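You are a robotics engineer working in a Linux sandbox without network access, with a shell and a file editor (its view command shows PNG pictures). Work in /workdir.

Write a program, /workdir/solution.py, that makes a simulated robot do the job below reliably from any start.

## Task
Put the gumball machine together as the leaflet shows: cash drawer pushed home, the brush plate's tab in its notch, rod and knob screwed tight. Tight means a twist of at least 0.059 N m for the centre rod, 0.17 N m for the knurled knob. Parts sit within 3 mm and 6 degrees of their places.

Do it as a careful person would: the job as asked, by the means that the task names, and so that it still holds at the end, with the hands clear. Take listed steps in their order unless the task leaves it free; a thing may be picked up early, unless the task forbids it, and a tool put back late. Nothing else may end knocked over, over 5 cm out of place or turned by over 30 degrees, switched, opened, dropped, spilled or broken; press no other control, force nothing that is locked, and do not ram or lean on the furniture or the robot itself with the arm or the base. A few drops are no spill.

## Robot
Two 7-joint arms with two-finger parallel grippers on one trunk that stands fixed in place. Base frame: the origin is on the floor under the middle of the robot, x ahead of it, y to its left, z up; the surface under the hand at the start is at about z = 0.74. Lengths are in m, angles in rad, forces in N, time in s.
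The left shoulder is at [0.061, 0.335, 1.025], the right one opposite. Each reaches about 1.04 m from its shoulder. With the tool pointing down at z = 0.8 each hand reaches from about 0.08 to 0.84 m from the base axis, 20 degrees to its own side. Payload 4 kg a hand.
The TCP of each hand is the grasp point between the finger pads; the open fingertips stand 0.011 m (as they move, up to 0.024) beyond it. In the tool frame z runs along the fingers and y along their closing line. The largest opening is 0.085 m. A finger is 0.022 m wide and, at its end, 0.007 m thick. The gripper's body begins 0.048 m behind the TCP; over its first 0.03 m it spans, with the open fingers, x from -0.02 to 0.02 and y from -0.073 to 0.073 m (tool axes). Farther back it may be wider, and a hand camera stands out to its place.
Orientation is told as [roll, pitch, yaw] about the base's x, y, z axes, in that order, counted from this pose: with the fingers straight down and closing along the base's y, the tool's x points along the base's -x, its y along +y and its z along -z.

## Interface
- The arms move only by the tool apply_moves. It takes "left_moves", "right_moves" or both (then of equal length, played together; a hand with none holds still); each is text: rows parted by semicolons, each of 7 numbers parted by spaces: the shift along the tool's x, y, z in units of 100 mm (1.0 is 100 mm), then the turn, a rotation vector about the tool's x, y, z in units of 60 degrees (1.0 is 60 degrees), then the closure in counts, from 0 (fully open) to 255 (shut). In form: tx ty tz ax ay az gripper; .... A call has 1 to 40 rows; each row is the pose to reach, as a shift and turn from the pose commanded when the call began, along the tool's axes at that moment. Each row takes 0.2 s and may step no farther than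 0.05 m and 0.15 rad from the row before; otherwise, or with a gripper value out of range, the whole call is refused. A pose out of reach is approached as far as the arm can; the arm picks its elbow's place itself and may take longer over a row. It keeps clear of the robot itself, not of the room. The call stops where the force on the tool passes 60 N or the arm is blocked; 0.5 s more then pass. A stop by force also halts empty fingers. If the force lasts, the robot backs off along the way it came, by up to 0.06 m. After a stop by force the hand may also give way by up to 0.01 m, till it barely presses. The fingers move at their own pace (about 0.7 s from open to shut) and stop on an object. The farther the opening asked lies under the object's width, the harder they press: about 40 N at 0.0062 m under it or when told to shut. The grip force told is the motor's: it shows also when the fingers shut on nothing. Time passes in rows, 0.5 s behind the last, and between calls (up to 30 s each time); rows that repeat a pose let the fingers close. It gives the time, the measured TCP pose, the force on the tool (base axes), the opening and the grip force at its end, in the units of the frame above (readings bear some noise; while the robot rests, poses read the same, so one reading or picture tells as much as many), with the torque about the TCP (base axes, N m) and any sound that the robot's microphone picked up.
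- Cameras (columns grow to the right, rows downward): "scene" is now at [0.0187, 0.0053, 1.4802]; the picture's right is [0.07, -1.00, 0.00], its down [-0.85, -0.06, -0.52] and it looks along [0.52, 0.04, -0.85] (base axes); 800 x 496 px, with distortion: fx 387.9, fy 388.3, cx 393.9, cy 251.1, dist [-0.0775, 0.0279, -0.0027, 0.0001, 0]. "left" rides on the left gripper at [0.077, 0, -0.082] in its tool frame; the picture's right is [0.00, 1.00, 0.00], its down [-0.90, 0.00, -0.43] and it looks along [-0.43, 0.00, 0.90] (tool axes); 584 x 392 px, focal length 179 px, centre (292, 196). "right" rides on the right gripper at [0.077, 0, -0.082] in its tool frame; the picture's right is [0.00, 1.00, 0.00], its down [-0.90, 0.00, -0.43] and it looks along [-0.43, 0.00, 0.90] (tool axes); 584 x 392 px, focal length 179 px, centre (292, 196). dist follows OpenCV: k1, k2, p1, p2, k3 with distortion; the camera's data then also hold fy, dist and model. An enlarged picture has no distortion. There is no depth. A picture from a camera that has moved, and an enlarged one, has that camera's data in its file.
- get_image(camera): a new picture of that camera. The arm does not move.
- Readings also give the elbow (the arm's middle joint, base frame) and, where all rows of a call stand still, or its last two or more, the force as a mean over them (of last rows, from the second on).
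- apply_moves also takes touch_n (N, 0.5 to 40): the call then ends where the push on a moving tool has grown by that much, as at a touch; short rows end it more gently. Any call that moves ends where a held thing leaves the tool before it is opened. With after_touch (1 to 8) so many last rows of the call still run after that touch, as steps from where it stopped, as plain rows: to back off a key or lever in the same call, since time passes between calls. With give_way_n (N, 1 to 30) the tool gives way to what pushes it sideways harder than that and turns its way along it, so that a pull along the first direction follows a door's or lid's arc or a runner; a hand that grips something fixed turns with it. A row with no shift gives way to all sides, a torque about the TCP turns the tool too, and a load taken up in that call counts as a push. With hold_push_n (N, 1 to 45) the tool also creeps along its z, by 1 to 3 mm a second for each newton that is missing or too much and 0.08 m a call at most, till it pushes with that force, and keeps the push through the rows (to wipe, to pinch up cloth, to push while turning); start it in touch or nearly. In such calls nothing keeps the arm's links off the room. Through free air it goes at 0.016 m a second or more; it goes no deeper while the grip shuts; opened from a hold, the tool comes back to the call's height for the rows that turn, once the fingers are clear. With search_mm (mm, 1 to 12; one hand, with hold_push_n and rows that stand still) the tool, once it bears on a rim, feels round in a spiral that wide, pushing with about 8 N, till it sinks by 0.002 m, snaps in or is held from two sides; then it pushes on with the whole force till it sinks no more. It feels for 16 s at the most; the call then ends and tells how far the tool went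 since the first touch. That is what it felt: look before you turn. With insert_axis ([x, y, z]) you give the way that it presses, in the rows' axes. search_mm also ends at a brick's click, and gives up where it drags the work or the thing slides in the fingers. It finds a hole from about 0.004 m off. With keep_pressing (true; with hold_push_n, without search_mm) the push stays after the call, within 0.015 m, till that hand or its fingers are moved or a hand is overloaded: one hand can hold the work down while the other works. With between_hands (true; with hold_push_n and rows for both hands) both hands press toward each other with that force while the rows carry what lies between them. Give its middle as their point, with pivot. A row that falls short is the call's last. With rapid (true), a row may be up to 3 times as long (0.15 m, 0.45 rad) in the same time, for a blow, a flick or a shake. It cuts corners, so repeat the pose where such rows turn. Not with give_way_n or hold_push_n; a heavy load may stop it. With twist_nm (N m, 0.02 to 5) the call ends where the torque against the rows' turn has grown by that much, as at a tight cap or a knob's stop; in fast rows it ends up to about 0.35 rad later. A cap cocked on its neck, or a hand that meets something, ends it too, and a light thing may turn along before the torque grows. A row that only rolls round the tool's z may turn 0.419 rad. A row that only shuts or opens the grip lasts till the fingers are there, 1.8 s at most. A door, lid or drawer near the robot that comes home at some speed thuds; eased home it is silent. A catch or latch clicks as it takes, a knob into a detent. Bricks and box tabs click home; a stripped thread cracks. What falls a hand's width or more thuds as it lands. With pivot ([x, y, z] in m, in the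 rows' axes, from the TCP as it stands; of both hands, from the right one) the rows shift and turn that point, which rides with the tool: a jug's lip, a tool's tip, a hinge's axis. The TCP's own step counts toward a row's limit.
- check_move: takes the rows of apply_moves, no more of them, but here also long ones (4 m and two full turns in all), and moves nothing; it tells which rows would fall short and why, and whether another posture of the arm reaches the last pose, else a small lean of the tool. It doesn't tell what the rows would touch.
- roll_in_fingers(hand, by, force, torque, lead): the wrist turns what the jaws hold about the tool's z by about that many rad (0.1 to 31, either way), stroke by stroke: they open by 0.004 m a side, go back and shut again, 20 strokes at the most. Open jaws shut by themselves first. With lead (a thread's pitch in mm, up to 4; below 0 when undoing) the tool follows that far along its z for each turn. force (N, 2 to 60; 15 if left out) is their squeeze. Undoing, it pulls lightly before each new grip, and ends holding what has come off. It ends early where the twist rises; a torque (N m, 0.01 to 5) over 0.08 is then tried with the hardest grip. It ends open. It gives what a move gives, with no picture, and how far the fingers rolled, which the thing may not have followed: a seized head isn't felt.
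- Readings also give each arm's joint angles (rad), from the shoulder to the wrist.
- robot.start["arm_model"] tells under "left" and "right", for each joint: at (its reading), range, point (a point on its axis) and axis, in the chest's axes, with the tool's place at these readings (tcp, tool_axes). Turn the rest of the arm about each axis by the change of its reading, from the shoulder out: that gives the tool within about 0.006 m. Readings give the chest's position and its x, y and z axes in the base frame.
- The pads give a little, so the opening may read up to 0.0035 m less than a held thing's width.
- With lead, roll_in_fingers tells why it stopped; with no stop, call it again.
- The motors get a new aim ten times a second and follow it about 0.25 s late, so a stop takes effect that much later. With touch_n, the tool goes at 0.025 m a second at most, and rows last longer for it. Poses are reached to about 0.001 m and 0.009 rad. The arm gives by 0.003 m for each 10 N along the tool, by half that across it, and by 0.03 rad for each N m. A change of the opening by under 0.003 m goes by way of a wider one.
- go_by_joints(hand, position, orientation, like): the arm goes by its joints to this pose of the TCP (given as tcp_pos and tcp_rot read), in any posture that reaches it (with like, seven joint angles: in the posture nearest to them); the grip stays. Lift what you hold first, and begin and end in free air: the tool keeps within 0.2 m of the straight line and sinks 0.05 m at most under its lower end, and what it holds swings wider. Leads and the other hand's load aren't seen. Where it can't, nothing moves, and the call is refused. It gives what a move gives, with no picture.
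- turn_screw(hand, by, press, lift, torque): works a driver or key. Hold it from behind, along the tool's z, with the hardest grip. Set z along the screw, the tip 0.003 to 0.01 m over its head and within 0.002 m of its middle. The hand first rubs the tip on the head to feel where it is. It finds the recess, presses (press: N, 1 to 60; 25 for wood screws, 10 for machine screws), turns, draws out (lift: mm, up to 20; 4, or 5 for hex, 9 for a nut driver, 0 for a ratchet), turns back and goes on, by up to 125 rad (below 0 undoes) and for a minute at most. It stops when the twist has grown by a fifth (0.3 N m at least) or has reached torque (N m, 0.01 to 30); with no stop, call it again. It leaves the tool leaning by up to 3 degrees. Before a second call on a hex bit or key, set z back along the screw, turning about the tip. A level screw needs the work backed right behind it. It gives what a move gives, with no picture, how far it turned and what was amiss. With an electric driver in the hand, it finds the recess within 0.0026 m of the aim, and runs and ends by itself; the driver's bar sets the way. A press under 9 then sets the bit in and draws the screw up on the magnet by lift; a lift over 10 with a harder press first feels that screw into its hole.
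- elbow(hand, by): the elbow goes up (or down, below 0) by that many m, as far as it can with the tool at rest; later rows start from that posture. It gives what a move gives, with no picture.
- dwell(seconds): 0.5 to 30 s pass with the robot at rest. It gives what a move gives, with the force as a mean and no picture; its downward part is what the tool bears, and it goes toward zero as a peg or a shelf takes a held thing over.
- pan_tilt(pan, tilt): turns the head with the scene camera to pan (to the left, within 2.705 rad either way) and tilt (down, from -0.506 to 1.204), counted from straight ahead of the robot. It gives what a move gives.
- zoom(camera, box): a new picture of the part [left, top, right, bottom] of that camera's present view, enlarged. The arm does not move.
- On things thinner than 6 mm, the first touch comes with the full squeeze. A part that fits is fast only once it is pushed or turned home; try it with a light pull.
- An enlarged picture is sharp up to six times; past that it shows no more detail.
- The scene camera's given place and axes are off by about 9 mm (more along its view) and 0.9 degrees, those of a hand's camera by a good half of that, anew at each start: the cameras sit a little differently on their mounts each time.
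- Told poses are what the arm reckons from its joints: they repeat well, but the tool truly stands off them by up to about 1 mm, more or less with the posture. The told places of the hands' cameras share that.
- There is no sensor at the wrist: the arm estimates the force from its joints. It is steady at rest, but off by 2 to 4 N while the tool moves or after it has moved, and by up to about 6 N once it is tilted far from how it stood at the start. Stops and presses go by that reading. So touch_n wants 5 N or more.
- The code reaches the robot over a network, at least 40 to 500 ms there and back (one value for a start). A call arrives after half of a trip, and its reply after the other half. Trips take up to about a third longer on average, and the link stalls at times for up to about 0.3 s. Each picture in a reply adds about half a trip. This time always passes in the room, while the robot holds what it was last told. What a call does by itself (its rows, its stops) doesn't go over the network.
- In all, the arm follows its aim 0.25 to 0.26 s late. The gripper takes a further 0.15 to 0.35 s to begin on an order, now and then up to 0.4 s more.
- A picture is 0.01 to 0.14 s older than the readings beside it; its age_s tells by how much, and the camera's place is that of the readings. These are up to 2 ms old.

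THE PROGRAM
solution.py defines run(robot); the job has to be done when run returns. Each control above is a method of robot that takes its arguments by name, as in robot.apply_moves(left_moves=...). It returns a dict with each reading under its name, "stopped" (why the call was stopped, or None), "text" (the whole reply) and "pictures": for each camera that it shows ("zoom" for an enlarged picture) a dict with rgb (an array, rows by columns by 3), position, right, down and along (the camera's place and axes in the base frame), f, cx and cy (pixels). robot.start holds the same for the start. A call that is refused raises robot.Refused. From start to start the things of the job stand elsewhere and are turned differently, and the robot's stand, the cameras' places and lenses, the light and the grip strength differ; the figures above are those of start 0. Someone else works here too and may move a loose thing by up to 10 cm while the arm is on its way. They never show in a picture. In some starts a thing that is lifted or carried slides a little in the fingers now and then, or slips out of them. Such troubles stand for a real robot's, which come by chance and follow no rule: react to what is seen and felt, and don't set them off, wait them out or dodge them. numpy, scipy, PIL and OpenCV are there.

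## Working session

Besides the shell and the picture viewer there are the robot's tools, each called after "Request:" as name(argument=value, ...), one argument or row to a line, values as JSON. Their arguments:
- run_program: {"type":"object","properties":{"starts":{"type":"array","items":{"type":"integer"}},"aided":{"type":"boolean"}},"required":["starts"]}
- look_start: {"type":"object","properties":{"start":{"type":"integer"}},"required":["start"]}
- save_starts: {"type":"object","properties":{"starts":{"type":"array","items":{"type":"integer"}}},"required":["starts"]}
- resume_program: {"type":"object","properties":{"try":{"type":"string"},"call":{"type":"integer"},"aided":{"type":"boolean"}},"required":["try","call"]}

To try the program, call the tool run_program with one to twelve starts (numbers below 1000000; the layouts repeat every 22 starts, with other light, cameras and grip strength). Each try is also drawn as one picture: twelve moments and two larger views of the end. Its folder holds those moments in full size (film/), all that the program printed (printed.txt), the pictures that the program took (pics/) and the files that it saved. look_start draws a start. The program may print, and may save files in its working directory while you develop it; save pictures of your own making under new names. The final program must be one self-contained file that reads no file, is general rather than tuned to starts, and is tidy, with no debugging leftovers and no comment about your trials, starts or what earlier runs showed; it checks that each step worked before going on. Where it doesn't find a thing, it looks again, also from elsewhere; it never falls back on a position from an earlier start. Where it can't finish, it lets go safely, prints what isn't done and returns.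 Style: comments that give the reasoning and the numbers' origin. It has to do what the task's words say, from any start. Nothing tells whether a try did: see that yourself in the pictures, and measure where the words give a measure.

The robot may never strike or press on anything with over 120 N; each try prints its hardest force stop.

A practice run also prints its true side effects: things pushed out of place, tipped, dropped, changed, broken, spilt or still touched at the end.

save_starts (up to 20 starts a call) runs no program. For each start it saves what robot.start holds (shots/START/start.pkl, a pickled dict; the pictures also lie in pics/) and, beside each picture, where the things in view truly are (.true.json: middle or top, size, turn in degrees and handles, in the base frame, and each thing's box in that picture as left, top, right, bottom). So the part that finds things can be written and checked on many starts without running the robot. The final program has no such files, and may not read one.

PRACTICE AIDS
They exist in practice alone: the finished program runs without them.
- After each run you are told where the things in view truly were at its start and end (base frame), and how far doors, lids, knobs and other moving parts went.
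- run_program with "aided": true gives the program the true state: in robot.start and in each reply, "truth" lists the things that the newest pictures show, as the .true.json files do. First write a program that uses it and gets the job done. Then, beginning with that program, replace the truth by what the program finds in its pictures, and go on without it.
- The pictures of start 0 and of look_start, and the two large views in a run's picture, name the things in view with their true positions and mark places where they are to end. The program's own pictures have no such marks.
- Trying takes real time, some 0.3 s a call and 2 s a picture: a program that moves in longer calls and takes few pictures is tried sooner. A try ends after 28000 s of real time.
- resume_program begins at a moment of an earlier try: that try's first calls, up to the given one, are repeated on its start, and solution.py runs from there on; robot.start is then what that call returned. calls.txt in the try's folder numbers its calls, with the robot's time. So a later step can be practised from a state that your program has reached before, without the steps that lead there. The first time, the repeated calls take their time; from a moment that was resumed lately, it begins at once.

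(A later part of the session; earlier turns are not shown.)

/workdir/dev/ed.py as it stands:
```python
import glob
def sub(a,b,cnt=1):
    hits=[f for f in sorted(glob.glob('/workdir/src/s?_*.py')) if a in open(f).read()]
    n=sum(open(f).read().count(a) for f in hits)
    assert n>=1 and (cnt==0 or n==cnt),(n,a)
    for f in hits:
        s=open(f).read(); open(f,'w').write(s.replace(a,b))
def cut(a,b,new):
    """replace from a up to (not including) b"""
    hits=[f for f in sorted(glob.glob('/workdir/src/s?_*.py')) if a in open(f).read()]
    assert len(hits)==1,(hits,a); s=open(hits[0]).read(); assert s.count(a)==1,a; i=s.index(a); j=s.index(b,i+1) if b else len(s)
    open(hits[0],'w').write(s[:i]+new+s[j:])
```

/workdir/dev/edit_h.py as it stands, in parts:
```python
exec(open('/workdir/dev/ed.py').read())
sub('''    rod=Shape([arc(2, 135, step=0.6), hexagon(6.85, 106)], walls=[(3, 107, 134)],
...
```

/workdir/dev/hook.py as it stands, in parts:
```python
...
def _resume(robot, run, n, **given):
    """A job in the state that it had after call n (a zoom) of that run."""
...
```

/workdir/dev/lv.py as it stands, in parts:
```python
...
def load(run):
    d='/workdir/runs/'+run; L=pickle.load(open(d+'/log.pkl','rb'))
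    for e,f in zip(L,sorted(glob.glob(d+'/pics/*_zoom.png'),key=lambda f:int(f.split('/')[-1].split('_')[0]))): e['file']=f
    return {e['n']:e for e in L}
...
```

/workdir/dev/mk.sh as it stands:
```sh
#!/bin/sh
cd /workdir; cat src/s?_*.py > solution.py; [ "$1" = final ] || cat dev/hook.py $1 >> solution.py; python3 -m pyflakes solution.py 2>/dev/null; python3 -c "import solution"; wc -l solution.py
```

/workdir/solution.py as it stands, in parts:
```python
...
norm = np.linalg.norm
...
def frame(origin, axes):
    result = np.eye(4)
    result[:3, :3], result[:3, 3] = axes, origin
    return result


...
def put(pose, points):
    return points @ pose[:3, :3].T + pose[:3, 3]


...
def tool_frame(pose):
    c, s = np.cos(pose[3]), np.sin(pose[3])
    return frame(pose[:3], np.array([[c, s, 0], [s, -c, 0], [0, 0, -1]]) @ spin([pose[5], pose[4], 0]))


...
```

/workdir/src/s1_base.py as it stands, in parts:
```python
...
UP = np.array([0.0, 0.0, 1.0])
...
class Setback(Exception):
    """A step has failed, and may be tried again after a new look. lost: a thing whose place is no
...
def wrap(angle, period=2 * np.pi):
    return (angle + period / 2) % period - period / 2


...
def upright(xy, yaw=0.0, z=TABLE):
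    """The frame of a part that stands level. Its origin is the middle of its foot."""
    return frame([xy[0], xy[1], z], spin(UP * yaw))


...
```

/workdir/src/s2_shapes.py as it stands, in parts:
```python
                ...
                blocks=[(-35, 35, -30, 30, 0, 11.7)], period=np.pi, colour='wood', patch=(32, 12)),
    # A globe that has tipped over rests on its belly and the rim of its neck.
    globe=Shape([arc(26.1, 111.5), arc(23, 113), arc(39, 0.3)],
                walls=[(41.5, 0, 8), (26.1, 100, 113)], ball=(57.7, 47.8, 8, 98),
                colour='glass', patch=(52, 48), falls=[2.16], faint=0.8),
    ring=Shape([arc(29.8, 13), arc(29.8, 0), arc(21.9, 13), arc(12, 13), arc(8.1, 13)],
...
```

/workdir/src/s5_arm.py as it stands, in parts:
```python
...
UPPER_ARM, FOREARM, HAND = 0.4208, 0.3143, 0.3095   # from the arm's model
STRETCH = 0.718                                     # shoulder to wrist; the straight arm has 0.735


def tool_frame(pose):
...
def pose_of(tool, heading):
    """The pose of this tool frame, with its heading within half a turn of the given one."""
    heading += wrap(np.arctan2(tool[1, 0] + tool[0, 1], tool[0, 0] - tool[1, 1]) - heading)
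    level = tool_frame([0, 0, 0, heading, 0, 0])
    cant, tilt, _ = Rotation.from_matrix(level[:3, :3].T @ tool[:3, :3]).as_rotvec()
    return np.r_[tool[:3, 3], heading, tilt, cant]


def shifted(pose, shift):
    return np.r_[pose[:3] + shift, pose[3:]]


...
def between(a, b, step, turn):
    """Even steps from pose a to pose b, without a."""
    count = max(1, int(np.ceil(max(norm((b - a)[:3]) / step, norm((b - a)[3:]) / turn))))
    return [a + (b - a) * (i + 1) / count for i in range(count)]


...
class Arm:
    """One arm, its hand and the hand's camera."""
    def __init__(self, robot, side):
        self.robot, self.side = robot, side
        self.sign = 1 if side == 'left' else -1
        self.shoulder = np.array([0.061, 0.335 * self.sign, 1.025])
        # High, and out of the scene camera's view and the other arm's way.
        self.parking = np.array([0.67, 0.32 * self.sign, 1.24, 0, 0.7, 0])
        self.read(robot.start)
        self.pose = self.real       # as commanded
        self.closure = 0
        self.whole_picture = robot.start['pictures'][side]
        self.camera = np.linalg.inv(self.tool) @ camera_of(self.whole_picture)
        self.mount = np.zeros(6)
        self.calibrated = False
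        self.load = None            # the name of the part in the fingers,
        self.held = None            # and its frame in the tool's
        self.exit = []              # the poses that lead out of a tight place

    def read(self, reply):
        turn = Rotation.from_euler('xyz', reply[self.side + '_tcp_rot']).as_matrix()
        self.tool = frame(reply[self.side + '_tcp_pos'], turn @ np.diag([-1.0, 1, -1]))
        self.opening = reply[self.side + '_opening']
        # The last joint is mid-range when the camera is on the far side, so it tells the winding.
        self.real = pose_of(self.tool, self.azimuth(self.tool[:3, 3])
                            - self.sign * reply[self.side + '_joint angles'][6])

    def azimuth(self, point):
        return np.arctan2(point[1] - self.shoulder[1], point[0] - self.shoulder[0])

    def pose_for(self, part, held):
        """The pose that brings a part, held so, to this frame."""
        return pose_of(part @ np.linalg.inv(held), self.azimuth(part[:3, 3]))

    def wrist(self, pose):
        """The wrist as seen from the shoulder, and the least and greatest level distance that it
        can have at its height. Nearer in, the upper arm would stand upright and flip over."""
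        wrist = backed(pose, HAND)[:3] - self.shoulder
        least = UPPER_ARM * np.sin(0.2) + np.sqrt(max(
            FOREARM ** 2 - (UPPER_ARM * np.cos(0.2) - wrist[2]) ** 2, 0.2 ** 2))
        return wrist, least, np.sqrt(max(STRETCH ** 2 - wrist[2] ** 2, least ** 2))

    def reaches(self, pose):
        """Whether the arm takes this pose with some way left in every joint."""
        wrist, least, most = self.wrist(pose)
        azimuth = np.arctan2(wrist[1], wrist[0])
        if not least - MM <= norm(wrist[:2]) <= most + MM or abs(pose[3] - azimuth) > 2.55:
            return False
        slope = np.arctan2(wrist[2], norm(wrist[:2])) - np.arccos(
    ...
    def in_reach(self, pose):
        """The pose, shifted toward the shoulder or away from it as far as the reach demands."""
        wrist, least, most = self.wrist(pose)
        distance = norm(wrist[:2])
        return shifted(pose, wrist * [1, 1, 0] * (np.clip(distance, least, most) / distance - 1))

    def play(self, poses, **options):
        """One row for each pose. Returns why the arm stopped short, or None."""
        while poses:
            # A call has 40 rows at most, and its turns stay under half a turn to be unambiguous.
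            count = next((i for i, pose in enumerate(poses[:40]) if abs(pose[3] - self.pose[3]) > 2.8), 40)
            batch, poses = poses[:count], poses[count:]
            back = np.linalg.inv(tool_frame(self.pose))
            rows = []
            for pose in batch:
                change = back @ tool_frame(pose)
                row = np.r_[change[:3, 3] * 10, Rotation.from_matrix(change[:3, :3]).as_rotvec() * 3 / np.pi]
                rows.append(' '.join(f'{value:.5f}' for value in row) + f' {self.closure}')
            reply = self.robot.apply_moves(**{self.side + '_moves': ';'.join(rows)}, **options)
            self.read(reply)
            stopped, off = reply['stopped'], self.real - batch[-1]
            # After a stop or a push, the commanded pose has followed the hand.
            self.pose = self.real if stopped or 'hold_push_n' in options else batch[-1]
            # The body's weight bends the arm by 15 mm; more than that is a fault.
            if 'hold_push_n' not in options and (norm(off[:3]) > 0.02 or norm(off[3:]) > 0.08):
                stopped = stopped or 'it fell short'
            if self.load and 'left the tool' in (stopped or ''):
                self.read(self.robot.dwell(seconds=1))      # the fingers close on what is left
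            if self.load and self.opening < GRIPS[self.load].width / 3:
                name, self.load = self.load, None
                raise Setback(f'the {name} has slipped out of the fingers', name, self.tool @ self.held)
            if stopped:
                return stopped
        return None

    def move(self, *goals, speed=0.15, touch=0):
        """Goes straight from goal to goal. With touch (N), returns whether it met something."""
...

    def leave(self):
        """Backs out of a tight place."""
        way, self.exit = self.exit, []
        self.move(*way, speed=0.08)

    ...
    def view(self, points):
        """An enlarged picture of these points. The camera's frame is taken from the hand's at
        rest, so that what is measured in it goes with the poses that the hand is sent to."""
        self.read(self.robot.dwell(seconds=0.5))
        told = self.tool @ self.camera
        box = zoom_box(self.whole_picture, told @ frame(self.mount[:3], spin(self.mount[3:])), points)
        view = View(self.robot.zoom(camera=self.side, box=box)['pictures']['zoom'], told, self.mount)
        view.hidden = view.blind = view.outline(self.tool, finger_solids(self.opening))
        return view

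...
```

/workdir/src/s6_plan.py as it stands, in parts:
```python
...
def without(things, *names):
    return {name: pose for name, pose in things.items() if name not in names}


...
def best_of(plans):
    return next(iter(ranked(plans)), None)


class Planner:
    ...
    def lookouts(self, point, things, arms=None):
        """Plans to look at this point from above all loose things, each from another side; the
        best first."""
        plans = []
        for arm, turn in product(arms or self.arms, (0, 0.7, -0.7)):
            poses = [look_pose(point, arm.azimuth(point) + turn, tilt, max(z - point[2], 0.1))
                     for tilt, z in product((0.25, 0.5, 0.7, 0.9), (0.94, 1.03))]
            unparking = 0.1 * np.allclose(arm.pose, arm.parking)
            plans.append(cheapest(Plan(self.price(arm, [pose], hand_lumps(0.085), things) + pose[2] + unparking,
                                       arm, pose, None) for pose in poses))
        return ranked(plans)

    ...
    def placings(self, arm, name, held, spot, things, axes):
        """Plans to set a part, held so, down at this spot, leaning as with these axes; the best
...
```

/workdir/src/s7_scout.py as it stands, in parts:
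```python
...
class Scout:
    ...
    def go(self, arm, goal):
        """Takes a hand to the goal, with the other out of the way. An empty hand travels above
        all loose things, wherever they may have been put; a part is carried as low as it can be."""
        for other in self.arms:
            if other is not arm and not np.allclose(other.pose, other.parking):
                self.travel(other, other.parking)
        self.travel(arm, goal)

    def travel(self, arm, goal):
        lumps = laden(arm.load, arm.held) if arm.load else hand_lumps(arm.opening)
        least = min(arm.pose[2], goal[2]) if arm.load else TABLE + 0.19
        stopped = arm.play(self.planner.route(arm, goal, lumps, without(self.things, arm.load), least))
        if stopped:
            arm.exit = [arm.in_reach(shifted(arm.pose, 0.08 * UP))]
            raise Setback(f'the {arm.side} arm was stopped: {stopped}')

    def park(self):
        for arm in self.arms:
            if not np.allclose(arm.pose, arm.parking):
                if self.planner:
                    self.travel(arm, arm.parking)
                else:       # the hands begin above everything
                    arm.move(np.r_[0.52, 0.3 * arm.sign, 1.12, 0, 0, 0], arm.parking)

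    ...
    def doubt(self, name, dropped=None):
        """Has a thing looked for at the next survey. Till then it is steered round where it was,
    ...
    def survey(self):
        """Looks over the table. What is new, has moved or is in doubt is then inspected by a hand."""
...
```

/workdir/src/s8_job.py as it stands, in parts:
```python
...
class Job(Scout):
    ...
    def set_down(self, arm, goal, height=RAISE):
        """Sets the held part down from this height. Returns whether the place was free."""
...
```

```bash
cd /workdir; grep -h "lowered" runs/025_*/printed.txt runs/031_*/printed.txt | cut -c1-100 | head -90; python3 - <<'E'
import pickle,numpy as np
np.set_printoptions(precision=1,suppress=True,linewidth=200)
S=pickle.load(open('/workdir/runs/031_start31/states.pkl','rb'))
last=None
for n in sorted(S):
    a,b=pickle.loads(S[n]); r=b[1]
    if n+1 in S:
        r2=pickle.loads(S[n+1])[1][1]
        d=(r2['real']-r2['pose'])*1000
        if last is None or abs(r2['pose']-last).max()>.03: print(n,r2['pose']*1000,d,r2['load']); last=r2['pose']
E
```

```text
[144 367s]   lowered short 0.1 off [ 0.6 -0.2] F [-1.   0.3  3.2]
[165 412s]   lowered short -0.2 off [0.7 0.8] F [ 0.4 -0.3 -1.1]
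[167 420s]   lowered short 0.2 off [1.1 0.5] F [0.8 0.1 2.9]
[189 466s]   lowered short 0.4 off [0.2 0.2] F [ 0.1 -0.2  0.8]
[215 714s]   lowered short -0.1 off [0.  0.3] F [-1.   0.   2.6]
[237 760s]   lowered short -0.3 off [0.1 0.4] F [1.  0.1 1.1]
[239 765s]   lowered short 0.1 off [0.1 0.5] F [0.2 0.5 2.2]
[258 805s]   lowered short 0.1 off [-0.4  1.1] F [ 0.  -0.8  3.8]
[277 852s]   lowered short -0.2 off [-0.  -0.1] F [-0.9  0.1  1.9]
[298 894s]   lowered short -0.3 off [-0.2  0.2] F [ 2.6 -1.   0.9]
[143 333s]   lowered short 0.2 off [0.3 0.7] F [-0.1 -1.9  1. ]
[164 372s]   lowered short 0.1 off [-0.1  0.5] F [ 1.2 -1.   0. ]
[166 379s]   lowered short 0.0 off [ 0.2 -0. ] F [ 0.4 -0.5  3.5]
[188 416s]   lowered short 4.0 off [-0.4  0.5] F [1.  0.1 1.1]
[224 673s]   lowered short 1.3 off [0.8 0.1] F [0.8 1.7 3.3]
[246 712s]   lowered short -0.2 off [ 0.3 -0.1] F [-0.5 -0.5  1. ]
[248 716s]   lowered short -0.6 off [ 0.2 -0.5] F [0.8 0.  3.6]
[267 750s]   lowered short 0.2 off [-0.5 -0.4] F [0.1 0.4 4.9]
[286 792s]   lowered short -0.2 off [0.3 0.3] F [ 1.3 -1.2  2.4]
[307 828s]   lowered short -0.3 off [-0.3  0.1] F [-0.7 -0.6  1.8]
[148 321s]   lowered short 0.2 off [-0.4  0.1] F [-1.   1.4  2.1]
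[169 362s]   lowered short -0.5 off [-0.  -0.1] F [-1.2  0.6  1.6]
[171 369s]   lowered short 0.1 off [0.  0.1] F [-0.7  1.7  3.9]
[193 406s]   lowered short 4.0 off [-3.7  0.7] F [-2.7 -1.4  4.2]
[203 434s]   lowered short 3.7 off [-3.4  1. ] F [-0.9 -0.3 -1.1]
[240 695s]   lowered short 0.6 off [0.3 0.6] F [-0.5  0.9  2.7]
[262 736s]   lowered short -0.3 off [ 0.5 -0.6] F [-1.4  1.1  0.6]
[264 740s]   lowered short 0.6 off [0.2 0.2] F [-1.   0.3  5.1]
[289 793s]   lowered short 0.0 off [ 1.6 -0.4] F [-0.1  1.7  2.5]
[167 408s]   lowered short 0.1 off [0.3 0.5] F [-1.6  1.3  3.7]
[189 456s]   lowered short -0.5 off [0.7 0.4] F [-0.6  0.   0.6]
[191 464s]   lowered short 0.1 off [0.9 0.5] F [-1.8  0.8  2.7]
[213 504s]   lowered short 0.4 off [ 1.3 -0.1] F [1.9 0.2 4.2]
[249 759s]   lowered short -0.1 off [-0.1 -0.2] F [-0.8  0.1  2.4]
[268 797s]   lowered short 0.0 off [0.4 0.2] F [-1.5  0.2  5.2]
[288 838s]   lowered short -0.1 off [-0.  -0.4] F [-1.3  0.2  0.2]
[290 842s]   lowered short 0.3 off [ 0.1 -0.4] F [-1.1  0.6  3.5]
[311 887s]   lowered short -0.2 off [-0.   0.5] F [-1.6  0.   4.1]
[332 925s]   lowered short -0.3 off [0.7 0. ] F [1.3 1.3 2.9]
[91 246s]   lowered short -0.1 off [ 0.4 -0.7] F [-0.1  0.   4.3]
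[146 384s]   lowered short -0.2 off [-0.1  0.2] F [-1.4  0.5  3.3]
[167 430s]   lowered short 0.3 off [-0.3  0.1] F [-0.3 -0.5  0.8]
[169 437s]   lowered short -0.2 off [ 0.1 -0.3] F [-0.6  0.2  4. ]
[211 546s]   lowered short -0.3 off [ 0.3 -0.5] F [-3.6 -1.8  3. ]
[235 605s]   lowered short 0.4 off [ 1.3 -0.3] F [ 0.4 -0.4  2.8]
[87 204s]   lowered short 0.0 off [-0.1  0.2] F [-0.8  0.   2.4]
[140 308s]   lowered short -0.1 off [-0.1  0.2] F [-1.6  2.1  3. ]
[161 344s]   lowered short -0.8 off [-0.5  0.5] F [-1.8  1.9 -0.7]
[163 350s]   lowered short -0.1 off [-0.7 -0.2] F [-2.4  0.6  2.8]
[204 436s]   lowered short 0.1 off [-0.4  0.1] F [-3.3  5.5  5.3]
[228 487s]   lowered short 4.1 off [-0.8 -0. ] F [-0.9  1.7  0. ]
[149 312s]   lowered short -0.2 off [0.1 0.5] F [ 0.  -1.4  2.3]
[171 353s]   lowered short -0.4 off [0.  0.1] F [-0.7 -0.9  0.4]
[173 360s]   lowered short 0.4 off [0.8 0. ] F [-0.1 -1.2  0.8]
[156 376s]   lowered short -0.1 off [ 0.5 -0.2] F [ 0.4 -0.3  4.7]
[178 421s]   lowered short 0.2 off [0.3 0.8] F [-0.2  0.1  0.4]
[180 428s]   lowered short -0.1 off [0.4 0.3] F [1.1 0.3 4.7]
[222 525s]   lowered short -1.3 off [-0.5  0.7] F [-2.  -0.5  2.9]
[256 604s]   lowered short 0.2 off [ 1.2 -0.3] F [ 1.6 -2.3  2.6]
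1 [ 444.6 -118.  1098.2 3139.6    0.     2. ] [0. 0. 0. 0. 0. 0.] None
3 [ 511.  -278.2 1117.4  376.8    0.     0.2] [ 0.2  0.1 -0.1  1.8  0.   4.8] None
4 [ 670. -320. 1240.    0.  700.    0.] [ 0.3  0.4 -0.5  1.3  2.   1.7] None
15 [ 655.2 -287.7  940.    79.5  250.     0. ] [0.2 0.2 0.4 1.2 3.  1. ] None
18 [492.1 189.1 940.  882.4 250.    0. ] [-0.1  0.4  0.4  3.9  1.  -2. ] None
21 [ 514.6 -265.1  940.   152.8  250.     0. ] [ 0.4  0.3  0.5 -2.9  1.   2. ] None
24 [661.5 -63.1 940.  425.2 250.    0. ] [ 0.5  0.6  1.1  2.2 -1.  -2. ] None
27 [ 428.6  283.8  940.  1034.8  250.     0. ] [-0.5  0.6  0.5 -0.2 -0.   0. ] None
30 [642.5 110.9 953.  654.2 250.    0. ] [ 0.3  0.1  0.6 -1.3 -1.   2. ] None
33 [ 701.7 -163.   940.   262.2  250.     0. ] [ 0.3  0.2  0.7 -0.3  5.   2.9] None
36 [ 670. -320. 1240.    0.  700.    0.] [-0.2 -0.1  0.4  1.1  1.   3.3] None
57 [493.   58.4 890.  738.7   0.    0. ] [-0.2 -0.3  0.3 -0.1  4.  -2. ] None
60 [ 560.1   69.8  890.  2738.7    0.     0. ] [ 0.2 -0.2  0.5 -0.1  3.  -2. ] None
63 [526.3 108.3 930.  -43.9   0.    0. ] [-0.2  0.2  0.9 -3.7 -0.   2. ] None
64 [  510.6   124.2   890.  -1261.3     0.      0. ] [-0.2  0.2  0.7  1.7 -0.   4. ] None
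67 [ 461.   151.  1030.   738.7    0.     0. ] [0.1 0.1 0.6 1.9 2.  1. ] None
70 [ 582.2   18.  1030.   738.7    0.     0. ] [ 0.4 -0.1  0.8 -0.1  2.   1. ] None
73 [493.   58.4 890.  738.7   0.    0. ] [ 0.2 -0.3  0.2  1.9 -0.   1. ] None
76 [ 670. -320. 1240.    0.  700.    0.] [ 0.5  0.1  0.4  0.1  2.  -3.3] None
81 [ 534.2 -209.1  843.7 -821.     0.     0. ] [ 0.   0.1  0.2  0.4  2.  -2. ] None
85 [ 534.2 -209.1  768.7 -822.     0.     0. ] [ 0.6  0.3  0.3  1.4  2.  -2. ] None
87 [ 534.2 -209.1  803.7 -822.     0.     0. ] [0.1 0.1 0.9 1.4 0.  0. ] drawer
88 [ 457.   -93.4  859.  1213.9    0.     0. ] [-0.  -0.4  0.2  0.7  2.   2. ] drawer
93 [ 470.1  -69.7  789.7 1211.7   -3.4    0. ] [ 0.4  0.5 -0.2  2.9  5.4 -0. ] drawer
98 [ 461.3  -93.1  859.7 1211.7   -3.4    0. ] [0.3 0.4 0.2 0.9 1.4 5. ] drawer
103 [ 465.7  -67.9  789.7 1209.4   -3.4    0. ] [-0.2  0.2  0.   3.2  1.4  5. ] drawer
108 [ 456.9  -91.2  859.7 1209.4   -3.4    0. ] [-1.1  0.6 -0.8 -4.8  1.4 -2. ] drawer
113 [ 465.4  -67.5  789.7 1205.5   -3.4    0. ] [-0.5  1.  -1.  -0.9  3.4 -2. ] drawer
116 [ 490.5   -2.1  781.2 1205.5   -3.4    0. ] [-0.   0.6 -0.2  0.1  3.4 -2. ] None
118 [ 490.6   -1.9  856.2 1205.5   -3.4    0. ] [-0.4  0.2 -0.1 -0.9  5.4 -2. ] None
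120 [ 670. -320. 1240.    0.  700.    0.] [-2.4 -0.7 -0.5 -1.8 -2.   4.2] None
181 [590.4 -57.  925.7 524.9   0.    0. ] [-2.5  0.6  0.3 -3.3 -2.   2. ] None
185 [590.6 -58.9 850.7 535.9   0.    0. ] [-2.5  0.5  0.3 -5.3  0.   2. ] None
187 [590.6 -58.9 885.7 535.9   0.    0. ] [-3.1  0.3  0.2  3.7 -2.   2. ] rod
188 [ 534.4 -208.1  832.8 -373.5 1048.     1.2] [-3.   1.  -0.1 -4.2 -3.   1.8] rod
189 [ 534.4 -208.1  795.8 -373.5 1048.     1.2] [-2.8  0.8 -0.5 -4.2 -3.   1.8] None
193 [ 473.9 -184.5  833.3 -373.5 1048.     1.2] [-2.8  0.8  0.3 -5.1 -4.   3. ] None
194 [ 670. -320. 1240.    0.  700.    0.] [-2.6 -1.1 -0.8 -4.5  0.   2.5] None
204 [ 483.6 -220.6  836.1 -362.9  450.8    0. ] [-3.2  1.3 -0.7  1.3 -3.8 -0. ] None
208 [ 514.7 -233.   768.6 -361.4  450.8    0. ] [-2.5  1.1 -0.1 -2.  -2.8  0.9] None
210 [ 514.7 -233.   895.6 -361.4  450.8    0. ] [-3.1  1.1 -0.2 -0.7 -1.8  1.9] rod
211 [  591.8  -239.2   872.4  1936.9 -1121.8     0.8] [  -39.1     4.5     8.9 -1018.6   699.8    -3.6] rod
212 [  591.8  -239.2   952.4  1936.9 -1121.8     0.8] [  -70.5   -35.7   -10.  -1019.6   700.8    -3.6] rod
213 [ 566.6 -223.2  833.3 -415.2  449.     1.9] [ -37.9  -34.9  104.9 1341.7 -868.   -23.5] rod
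214 [ 566.6 -223.2  913.3 -415.2  449.     1.9] [ -36.2  -30.2   29.8 1338.1 -861.1  -30.1] rod
215 [ 573.3 -246.5  803.5 -461.7  449.     1.9] [ -69.8  -77.9   56.5 1348.5 -861.2  -56.5] rod
216 [ 573.3 -246.5  883.5 -461.7  449.     1.9] [ -34.5  -28.4   29.3 1345.6 -863.3  -65.9] rod
217 [ 573.3 -246.5  803.5 -461.7  449.     1.9] [ -70.4  -77.7   57.1 1345.5 -861.3  -66. ] rod
218 [ 573.3 -246.5  883.5 -461.7  449.     1.9] [ -34.1  -28.3   29.2 1345.6 -863.3  -65.9] rod
219 [ 573.3 -246.5  803.5 -461.7  449.     1.9] [ -69.8  -78.    57.  1345.5 -861.3  -66. ] rod
220 [ 573.3 -246.5  883.5 -461.7  449.     1.9] [ -34.5  -28.3   28.8 1345.5 -861.3  -66. ] rod
221 [ 573.3 -246.5  803.5 -461.7  449.     1.9] [ -70.3  -77.8   56.8 1345.1 -861.3  -64.1] rod
222 [ 573.3 -246.5  883.5 -461.7  449.     1.9] [ -34.5  -28.6   29.4 1345.6 -863.3  -65.9] rod
223 [ 573.3 -246.5  803.5 -461.7  449.     1.9] [ -70.   -77.6   57.1 1345.1 -861.3  -64.1] rod
224 [ 573.3 -246.5  883.5 -461.7  449.     1.9] [ -34.7  -27.9   29.3 1345.6 -863.3  -65.9] rod
225 [ 573.3 -246.5  803.5 -461.7  449.     1.9] [ -69.9  -77.3   56.8 1345.5 -861.3  -66. ] rod
226 [ 573.3 -246.5  883.5 -461.7  449.     1.9] [ -34.3  -28.4   28.9 1345.6 -863.3  -65.9] rod
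```

```bash
cd /workdir; sh dev/mk.sh final; cat > dev/d1.py <<'E'
import pickle,glob,sys
sys.path.insert(0,'/workdir')
from solution import *
np.set_printoptions(precision=2,suppress=True,linewidth=200)
res={k:[] for k in ('none','sync','rls.1','rls.2','rls.05')}
for d in sorted(glob.glob('runs/025_*')+glob.glob('runs/031_*')+glob.glob('runs/030_*')):
    S=pickle.load(open(d+'/states.pkl','rb')); S={n:pickle.loads(s)[1] for n,s in S.items()}
    for k in (0,1):
        seq=[]
        for n in sorted(S):
            r=S[n][k]
            if not seq or abs(r['pose']-seq[-1]['pose']).max()>1e-6: seq.append(r)
        hist=[]
        for a,b in zip(seq,seq[1:]+[None]):
            C=tool_frame(a['pose']); T=a['tool']
            if np.allclose(a['pose'],a['real']): hist=[(C,T)]; prev=a; continue
            if norm(a['pose']-a['real'])>.02 or a['load']=='body': continue
            def est(pairs,L):
                P=np.array([[0,0,0.]]+list(L*np.eye(3))+list(-L*np.eye(3)))
                A=np.vstack([put(c,P) for c,t in pairs]); B=np.vstack([put(t,P) for c,t in pairs])
                R=Rotation.align_vectors(B-B.mean(0),A-A.mean(0))[0].as_matrix()
                return frame(B.mean(0)-R@A.mean(0),R)
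            if hist and norm((C-hist[-1][0])[:3,3])<.09:
                tip=np.array([0,0,.05])
                for key,D in (('none',np.eye(4)),('sync',est(hist[-1:],.1)),('rls.1',est(hist,.1)),('rls.2',est(hist,.2)),('rls.05',est(hist,.05))):
                    res[key].append((put(T,tip)-put(D@C,tip))*1000)
            hist.append((C,T))
for k,v in res.items():
    v=np.array(v); h=norm(v[:,:2],axis=1); print(k,len(v),v.std(0),np.percentile(h,[50,75,90,97,100]))
E
python3 dev/d1.py
```

```text
2115 solution.py
none 676 [0.79 0.46 0.72] [0.55 0.85 1.12 1.7  7.31]
sync 676 [0.74 0.48 0.94] [0.52 0.74 0.95 1.33 7.59]
rls.1 676 [0.65 0.4  0.7 ] [0.45 0.62 0.84 1.32 7.42]
rls.2 676 [0.65 0.4  0.7 ] [0.44 0.63 0.84 1.29 7.46]
rls.05 676 [0.65 0.4  0.7 ] [0.45 0.63 0.84 1.33 7.44]
```

```bash
cd /workdir; cp -r src dev/src_031; python3 - <<'E'
exec(open('/workdir/dev/ed.py').read())
sub('''        self.read(robot.start)
        self.pose = self.real       # as commanded
        self.closure = 0
''','''        self.posture = [*robot.start[side + '_joint angles'][:6], 0]
        self.read(robot.start)
        self.follow()
        self.tangled = False        # whether a joint has ended a move
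        self.closure = 0
''')
cut('''    def read(self, reply):''','''    def azimuth(self''','''    def read(self, reply):
        turn = Rotation.from_euler('xyz', reply[self.side + '_tcp_rot']).as_matrix()
        self.tool = frame(reply[self.side + '_tcp_pos'], turn @ DOWN)
        self.opening = reply[self.side + '_opening']
        roll, self.bend, twist = reply[self.side + '_joint angles'][4:]
        # The wrist is unwound when the camera is on the far side, so its joints tell the winding.
        self.real = pose_of(self.tool, self.azimuth(self.tool[:3, 3]) - self.sign * (twist + roll * np.cos(self.bend)))

    def follow(self):
        """After a stop or a push, the commanded pose has followed the hand."""
        self.pose, self.marks = self.real, np.zeros((0, 6))

    def reckon(self):
        """Rows count from the commanded pose, which is not told. After a stop it is known only from
        one reading, and 5 mrad there are 3 mm after a long way. So the poses since then are fitted
        to their readings at rest, each as six marks round the TCP."""
        marks = 0.13 * np.r_[np.eye(3), -np.eye(3)]     # here 3 mrad weigh as much as 0.4 mm
        self.marks = np.r_[self.marks, np.c_[put(tool_frame(self.pose), marks), put(self.tool, marks)]]
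        middle = self.marks.mean(axis=0)
        aimed, reached = np.hsplit(self.marks - middle, 2)
        turn = Rotation.align_vectors(reached, aimed)[0].as_matrix()
        change = frame(middle[3:] - turn @ middle[:3], turn)
        self.marks[:, :3] = put(change, self.marks[:, :3])
        self.pose = pose_of(change @ tool_frame(self.pose), self.pose[3])

    def parked(self):
        return norm(self.pose - self.parking) < 0.02

''')
cut('''            stopped, off = reply['stopped'], self.real - batch[-1]''','''            if self.load and 'left the tool' ''','''            self.pose, stopped, off = batch[-1], reply['stopped'], self.real - batch[-1]
            # The body's weight bends the arm by 15 mm; more than that is a fault.
            if not stopped and 'hold_push_n' not in options and (norm(off[:3]) > 0.02 or norm(off[3:]) > 0.08):
                stopped, self.tangled = 'it fell short', True
            if stopped or 'hold_push_n' in options:
                self.follow()
''')
sub('''    def leave(self):
''','''    def untangle(self):
        """Parks by the joints, in the posture of the start. A wrist that has bent over backward
        would not get far along straight lines."""
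        above = self.in_reach(np.r_[self.pose[:2], max(self.pose[2], 1.12), self.pose[3:]])
        self.play(between(self.pose, above, 0.02, 0.1))
        if self.real[2] < 1.05:     # the way by the joints may sink by 0.05
            raise Setback(f'the {self.side} hand cannot rise')
        turn = Rotation.from_matrix(tool_frame(self.parking)[:3, :3] @ DOWN).as_euler('xyz')
        self.read(self.robot.go_by_joints(hand=self.side, position=self.parking[:3].tolist(),
                                          orientation=turn.tolist(), like=self.posture))
        self.follow()
        self.tangled = False

    def leave(self):
''')
sub('''        self.read(reply)
        self.pose = self.real
''','''        self.read(reply)
        self.follow()
''')
sub('''        self.read(self.robot.dwell(seconds=0.5))
        told''','''        self.read(self.robot.dwell(seconds=0.5))
        self.reckon()
        told''')
sub('''STRETCH = 0.718                                     # shoulder to wrist; the straight arm has 0.735
''','''STRETCH = 0.718                                     # shoulder to wrist; the straight arm has 0.735
DOWN = np.diag([-1.0, 1, -1])                       # the tool's axes that readings are counted from
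''')
sub("0.1 * np.allclose(arm.pose, arm.parking)","0.1 * arm.parked()")
sub("not np.allclose(other.pose, other.parking)","not other.parked()")
sub("not np.allclose(arm.pose, arm.parking)","not arm.parked()")
sub('''    def travel(self, arm, goal):
''','''    def travel(self, arm, goal):
        if arm.tangled or arm.bend < 0:
            arm.untangle()
''')
sub('''    # A globe that has tipped over rests on its belly and the rim of its neck.''','''    # A globe that has tipped over rests on its belly and the rim of its foot or its neck.''')
sub("falls=[2.16]","falls=[1.59, 2.16]")
E
grep -n "allclose" src/*; cat > dev/x6.py <<'E'
@_dev
def run(robot):
    job=_resume(robot,'031_start31',209)
    arm=job.arms[1]
    np.set_printoptions(precision=3)
    arm.load='rod'; arm.held=np.linalg.inv(arm.tool)@job.things['rod']; arm.exit=[]
    arm.move(shifted(arm.pose,.12*UP))
    arm.untangle(); print(_S['rep']['text']); print(arm.pose,arm.parking)
    arm.move(shifted(arm.pose,-.05*UP)); print(_S['rep']['text']); print(arm.pose,arm.real)
    goal=upright((0.55,-0.25),0)
    p=best_of(job.planner.placings(arm,'rod',arm.held,goal[:3,3],without(job.things,'rod'),np.eye(3)))
    print(job.set_down(arm,p.goal)); job.doubt('rod',p.goal)
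    job.survey()
    job.park()
E
sh dev/mk.sh dev/x6.py
```

```text
2287 solution.py
```

Request:
resume_program(
  try="031_start31",
  call=209,
  aided=true,
)

```text
start 31: the program ran to its end; ended at 441 s after 5 calls; force stops 0; side effects: gm rod is still touched; picture: runs/033_start31/film.png
truly, at the start (base frame, m): gumball machine body middle [0.518, 0.087, 0.797], turned -110.0 degrees; cash drawer middle [0.565, -0.241, 0.752], turned 133.0 degrees; dispensing wheel middle [0.531, 0.247, 0.753], turned 89.0 degrees; brush plate middle [0.465, 0.35, 0.747], turned 92.0 degrees; machine globe middle [0.692, 0.16, 0.796], turned 96.0 degrees; top ring middle [0.711, -0.026, 0.746], turned 88.0 degrees; machine lid middle [0.704, -0.266, 0.753], turned 155.0 degrees; centre rod middle [0.59, -0.058, 0.819], turned -120.0 degrees; knurled knob middle [0.753, -0.134, 0.749], turned -145.0 degrees; peg block middle [0.59, -0.058, 0.753], turned -120.0 degrees
truly, at the end (base frame, m): gumball machine body middle [0.518, 0.087, 0.797], turned -110.0 degrees; cash drawer middle [0.514, 0.063, 0.764], turned -110.0 degrees; dispensing wheel middle [0.524, 0.085, 0.831], turned 71.0 degrees; brush plate middle [0.521, 0.086, 0.836], turned -110.0 degrees; machine globe middle [0.692, 0.16, 0.796], turned 96.0 degrees; top ring middle [0.711, -0.026, 0.746], turned 88.0 degrees; machine lid middle [0.704, -0.266, 0.753], turned 155.0 degrees; centre rod middle [0.572, -0.228, 1.098], turned -111.0 degrees; knurled knob middle [0.753, -0.134, 0.749], turned -145.0 degrees; peg block middle [0.589, -0.057, 0.753], turned -120.0 degrees; gumball refill carton middle [0.88, -0.315, 0.89], turned -91.0 degrees; toffee carton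 middle [0.88, 0.425, 0.89], turned -93.0 degrees
Traceback (most recent call last):
  File "solution.py", line 2269, in run
    try: f(robot)
         ~^^^^^^^
  File "solution.py", line 2281, in run
    arm.untangle(); print(_S['rep']['text']); print(arm.pose,arm.parking)
    ~~~~~~~~~~~~^^
  File "solution.py", line 883, in untangle
    self.read(self.robot.go_by_joints(hand=self.side, position=self.parking[:3].tolist(),
              ~~~~~~~~~~~~~~~~~~~~~~~^^^^^^^^^^^^^^^^^^^^^^^^^^^^^^^^^^^^^^^^^^^^^^^^^^^^
  File "solution.py", line 2175, in call
    rep = getattr(s.r, k)(**kw); _S['n'] += 1; _S['clock'] = rep.get('clock', _S['clock']); _S['rep'] = rep
Refused: it found no way there; nothing moved

[211 441s] END real 6s cpu 1s
```

```bash
cd /workdir; python3 - <<'E'
exec(open('/workdir/dev/ed.py').read())
cut('''    def untangle(self):''','''    def leave(self):''','''    def untangle(self):
        """Brings the arm back to the posture of the start: a wrist that has bent over backward does
        not get far along straight lines. It is turned over high up and nearly straight, where
        the hand swings least."""
        above = self.in_reach(np.r_[self.pose[:2], max(self.pose[2], 1.12), self.pose[3:]])
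        self.play(between(self.pose, above, 0.02, 0.1))
        if self.real[2] < 1.05:     # a way by the joints may sink by 0.05
            raise Setback(f'the {self.side} hand cannot rise')
        straight = tool_frame([0.77, 0.32 * self.sign, 1.45, 0, 1.5, 0])
        turn = Rotation.from_matrix(straight[:3, :3] @ DOWN).as_euler('xyz')
        for like in (self.joints, self.posture):
            self.read(self.robot.go_by_joints(hand=self.side, position=straight[:3, 3].tolist(),
                                              orientation=turn.tolist(), like=like))
            self.follow()
        self.tangled = False
        self.move(self.parking)

''')
sub('''        roll, self.bend, twist = reply[self.side + '_joint angles'][4:]
''','''        self.joints = [float(angle) for angle in reply[self.side + '_joint angles']]
        roll, bend, twist = self.joints[4:]
''')
sub("np.cos(self.bend)","np.cos(bend)")
sub('''        self.posture = [*robot.start[side + '_joint angles'][:6], 0]
        self.read(robot.start)
        self.follow()
''','''        self.read(robot.start)
        self.follow()
        self.posture = [*self.joints[:6], 0]
''')
sub("arm.tangled or arm.bend < 0","arm.tangled or arm.joints[5] < 0")
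E
cat > dev/x6.py <<'E'
@_dev
def run(robot):
    job=_resume(robot,'031_start31',209)
    arm=job.arms[1]; arm.posture=[0.127, 0.355, -0.565, 1.31, 0.19, 1.53, 0]; arm.follow()
    np.set_printoptions(precision=3)
    arm.load='rod'; arm.held=np.linalg.inv(arm.tool)@job.things['rod']; arm.exit=[]
    arm.move(shifted(arm.pose,.12*UP))
    rd=Arm.read
    def read(a,r): rd(a,r); print('   ',a.real,np.array(a.joints),r['clock'])
    Arm.read=read
    arm.untangle(); print(arm.pose,arm.parking)
    goal=upright((0.55,-0.25),0)
    p=best_of(job.planner.placings(arm,'rod',arm.held,goal[:3,3],without(job.things,'rod'),np.eye(3)))
    print(job.set_down(arm,p.goal)); job.doubt('rod',p.goal)
    job.survey()
    job.park()
E
sh dev/mk.sh dev/x6.py
```

```text
2294 solution.py
```

Request:
resume_program(
  try="031_start31",
  call=209,
  aided=true,
)

```text
start 31: the program ran to its end; ended at 444 s after 6 calls; force stops 0; side effects: gm rod is still touched; picture: runs/034_start31/film.png
truly, at the start (base frame, m): gumball machine body middle [0.518, 0.087, 0.797], turned -110.0 degrees; cash drawer middle [0.565, -0.241, 0.752], turned 133.0 degrees; dispensing wheel middle [0.531, 0.247, 0.753], turned 89.0 degrees; brush plate middle [0.465, 0.35, 0.747], turned 92.0 degrees; machine globe middle [0.692, 0.16, 0.796], turned 96.0 degrees; top ring middle [0.711, -0.026, 0.746], turned 88.0 degrees; machine lid middle [0.704, -0.266, 0.753], turned 155.0 degrees; centre rod middle [0.59, -0.058, 0.819], turned -120.0 degrees; knurled knob middle [0.753, -0.134, 0.749], turned -145.0 degrees; peg block middle [0.59, -0.058, 0.753], turned -120.0 degrees
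truly, at the end (base frame, m): gumball machine body middle [0.518, 0.087, 0.797], turned -110.0 degrees; cash drawer middle [0.514, 0.063, 0.764], turned -110.0 degrees; dispensing wheel middle [0.524, 0.085, 0.831], turned 71.0 degrees; brush plate middle [0.521, 0.086, 0.836], turned -110.0 degrees; machine globe middle [0.692, 0.16, 0.796], turned 96.0 degrees; top ring middle [0.711, -0.026, 0.746], turned 88.0 degrees; machine lid middle [0.704, -0.266, 0.753], turned 155.0 degrees; centre rod middle [0.804, -0.319, 1.465], turned -116.0 degrees; knurled knob middle [0.753, -0.134, 0.749], turned -145.0 degrees; toffee carton middle [0.88, 0.425, 0.89], turned -93.0 degrees
    [ 0.546 -0.216  1.12  -0.362  0.446  0.   ] [-0.161  0.281 -0.778  1.475 -2.553 -1.232  2.072] 440.5
    [ 0.77  -0.32   1.45  -0.001  1.501  0.003] [-0.686  0.386 -1.133  1.222 -1.798 -0.424  2.166] 444.1
Traceback (most recent call last):
  File "solution.py", line 2274, in run
    try: f(robot)
         ~^^^^^^^
  File "solution.py", line 2289, in run
    arm.untangle(); print(arm.pose,arm.parking)
    ~~~~~~~~~~~~^^
  File "solution.py", line 887, in untangle
    self.read(self.robot.go_by_joints(hand=self.side, position=straight[:3, 3].tolist(),
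              ~~~~~~~~~~~~~~~~~~~~~~~^^^^^^^^^^^^^^^^^^^^^^^^^^^^^^^^^^^^^^^^^^^^^^^^^^^
  File "solution.py", line 2180, in call
    rep = getattr(s.r, k)(**kw); _S['n'] += 1; _S['clock'] = rep.get('clock', _S['clock']); _S['rep'] = rep
Refused: it found no way there; nothing moved

[212 444s] END real 11s cpu 1s
```

```bash
cd /workdir; cat > dev/x6.py <<'E'
@_dev
def run(robot):
    job=_resume(robot,'031_start31',209)
    arm=job.arms[1]; arm.posture=[0.127, 0.355, -0.565, 1.31, 0.19, 1.53, 0]; arm.follow()
    np.set_printoptions(precision=3)
    arm.load='rod'; arm.held=np.linalg.inv(arm.tool)@job.things['rod']; arm.exit=[]
    arm.move(shifted(arm.pose,.12*UP)); arm.move(arm.in_reach(shifted(arm.pose,.24*UP)))
    def gj(pose,like):
        t=tool_frame(pose); turn = Rotation.from_matrix(t[:3, :3] @ DOWN).as_euler('xyz')
        try:
            r=job.robot.go_by_joints(hand='right',position=t[:3,3].tolist(),orientation=turn.tolist(),like=[float(x) for x in like]); arm.read(r); arm.follow()
            print('ok ',np.array(pose),np.array(like),'->',np.array(arm.joints),r['clock']); return True
        except robot.Refused as e: print('ref',np.array(pose),np.array(like),e)
    def twin(j): return [*j[:4],wrap(j[4]+np.pi),-j[5],wrap(j[6]+np.pi)]
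    gj(arm.pose,twin(arm.joints))
    for pose in ([.77,-.32,1.45,0,1.5,0],[.76,-.25,1.45,0.2,1.5,0],[.76,-.25,1.48,0.3,1.6,0]):
        gj(pose,arm.joints)
        if gj(pose,twin(arm.joints)): break
    arm.move(arm.parking); print(arm.joints)
E
sh dev/mk.sh dev/x6.py
```

```text
2297 solution.py
```

Request:
resume_program(
  try="031_start31",
  call=209,
  aided=true,
)

```text
start 31: the program ran to its end; ended at 449 s after 12 calls; force stops 0; side effects: gm rod is still touched; picture: runs/035_start31/film.png
truly, at the start (base frame, m): gumball machine body middle [0.518, 0.087, 0.797], turned -110.0 degrees; cash drawer middle [0.565, -0.241, 0.752], turned 133.0 degrees; dispensing wheel middle [0.531, 0.247, 0.753], turned 89.0 degrees; brush plate middle [0.465, 0.35, 0.747], turned 92.0 degrees; machine globe middle [0.692, 0.16, 0.796], turned 96.0 degrees; top ring middle [0.711, -0.026, 0.746], turned 88.0 degrees; machine lid middle [0.704, -0.266, 0.753], turned 155.0 degrees; centre rod middle [0.59, -0.058, 0.819], turned -120.0 degrees; knurled knob middle [0.753, -0.134, 0.749], turned -145.0 degrees; peg block middle [0.59, -0.058, 0.753], turned -120.0 degrees
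truly, at the end (base frame, m): gumball machine body middle [0.518, 0.087, 0.797], turned -110.0 degrees; cash drawer middle [0.514, 0.063, 0.764], turned -110.0 degrees; dispensing wheel middle [0.524, 0.085, 0.831], turned 71.0 degrees; brush plate middle [0.521, 0.086, 0.836], turned -110.0 degrees; machine globe middle [0.692, 0.16, 0.796], turned 96.0 degrees; top ring middle [0.711, -0.026, 0.746], turned 88.0 degrees; machine lid middle [0.704, -0.266, 0.753], turned 155.0 degrees; centre rod middle [0.705, -0.319, 1.225], turned -99.0 degrees; knurled knob middle [0.753, -0.134, 0.749], turned -145.0 degrees; gumball refill carton middle [0.88, -0.315, 0.89], turned -91.0 degrees; toffee carton middle [0.88, 0.425, 0.89], turned -93.0 degrees
ref [ 0.547 -0.216  1.128 -0.361  0.449  0.002] [-0.157  0.278 -0.78   1.45   0.585  1.255 -1.058] it found no way there; nothing moved
ok  [ 0.77 -0.32  1.45  0.    1.5   0.  ] [-0.157  0.278 -0.78   1.45  -2.557 -1.255  2.084] -> [-0.677  0.384 -1.121  1.22  -1.798 -0.422  2.161] 443.8
ref [ 0.77 -0.32  1.45  0.    1.5   0.  ] [-0.677  0.384 -1.121  1.22   1.344  0.422 -0.981] it found no way there; nothing moved
ok  [ 0.76 -0.25  1.45  0.2   1.5   0.  ] [-0.677  0.384 -1.121  1.22  -1.798 -0.422  2.161] -> [-0.724  0.447 -1.312  1.227 -1.913 -0.38   2.372] 445.3
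ref [ 0.76 -0.25  1.45  0.2   1.5   0.  ] [-0.724  0.447 -1.312  1.227  1.229  0.38  -0.77 ] it found no way there; nothing moved
ok  [ 0.76 -0.25  1.48  0.3   1.6   0.  ] [-0.724  0.447 -1.312  1.227 -1.913 -0.38   2.372] -> [-0.798  0.539 -1.459  1.204 -1.902 -0.293  2.484] 446.6
ref [ 0.76 -0.25  1.48  0.3   1.6   0.  ] [-0.798  0.539 -1.459  1.204  1.24   0.293 -0.658] it found no way there; nothing moved
[-0.716, 0.538, -1.429, 1.18, -2.231, -1.227, 2.588]
[215 449s] END real 18s cpu 1s
```

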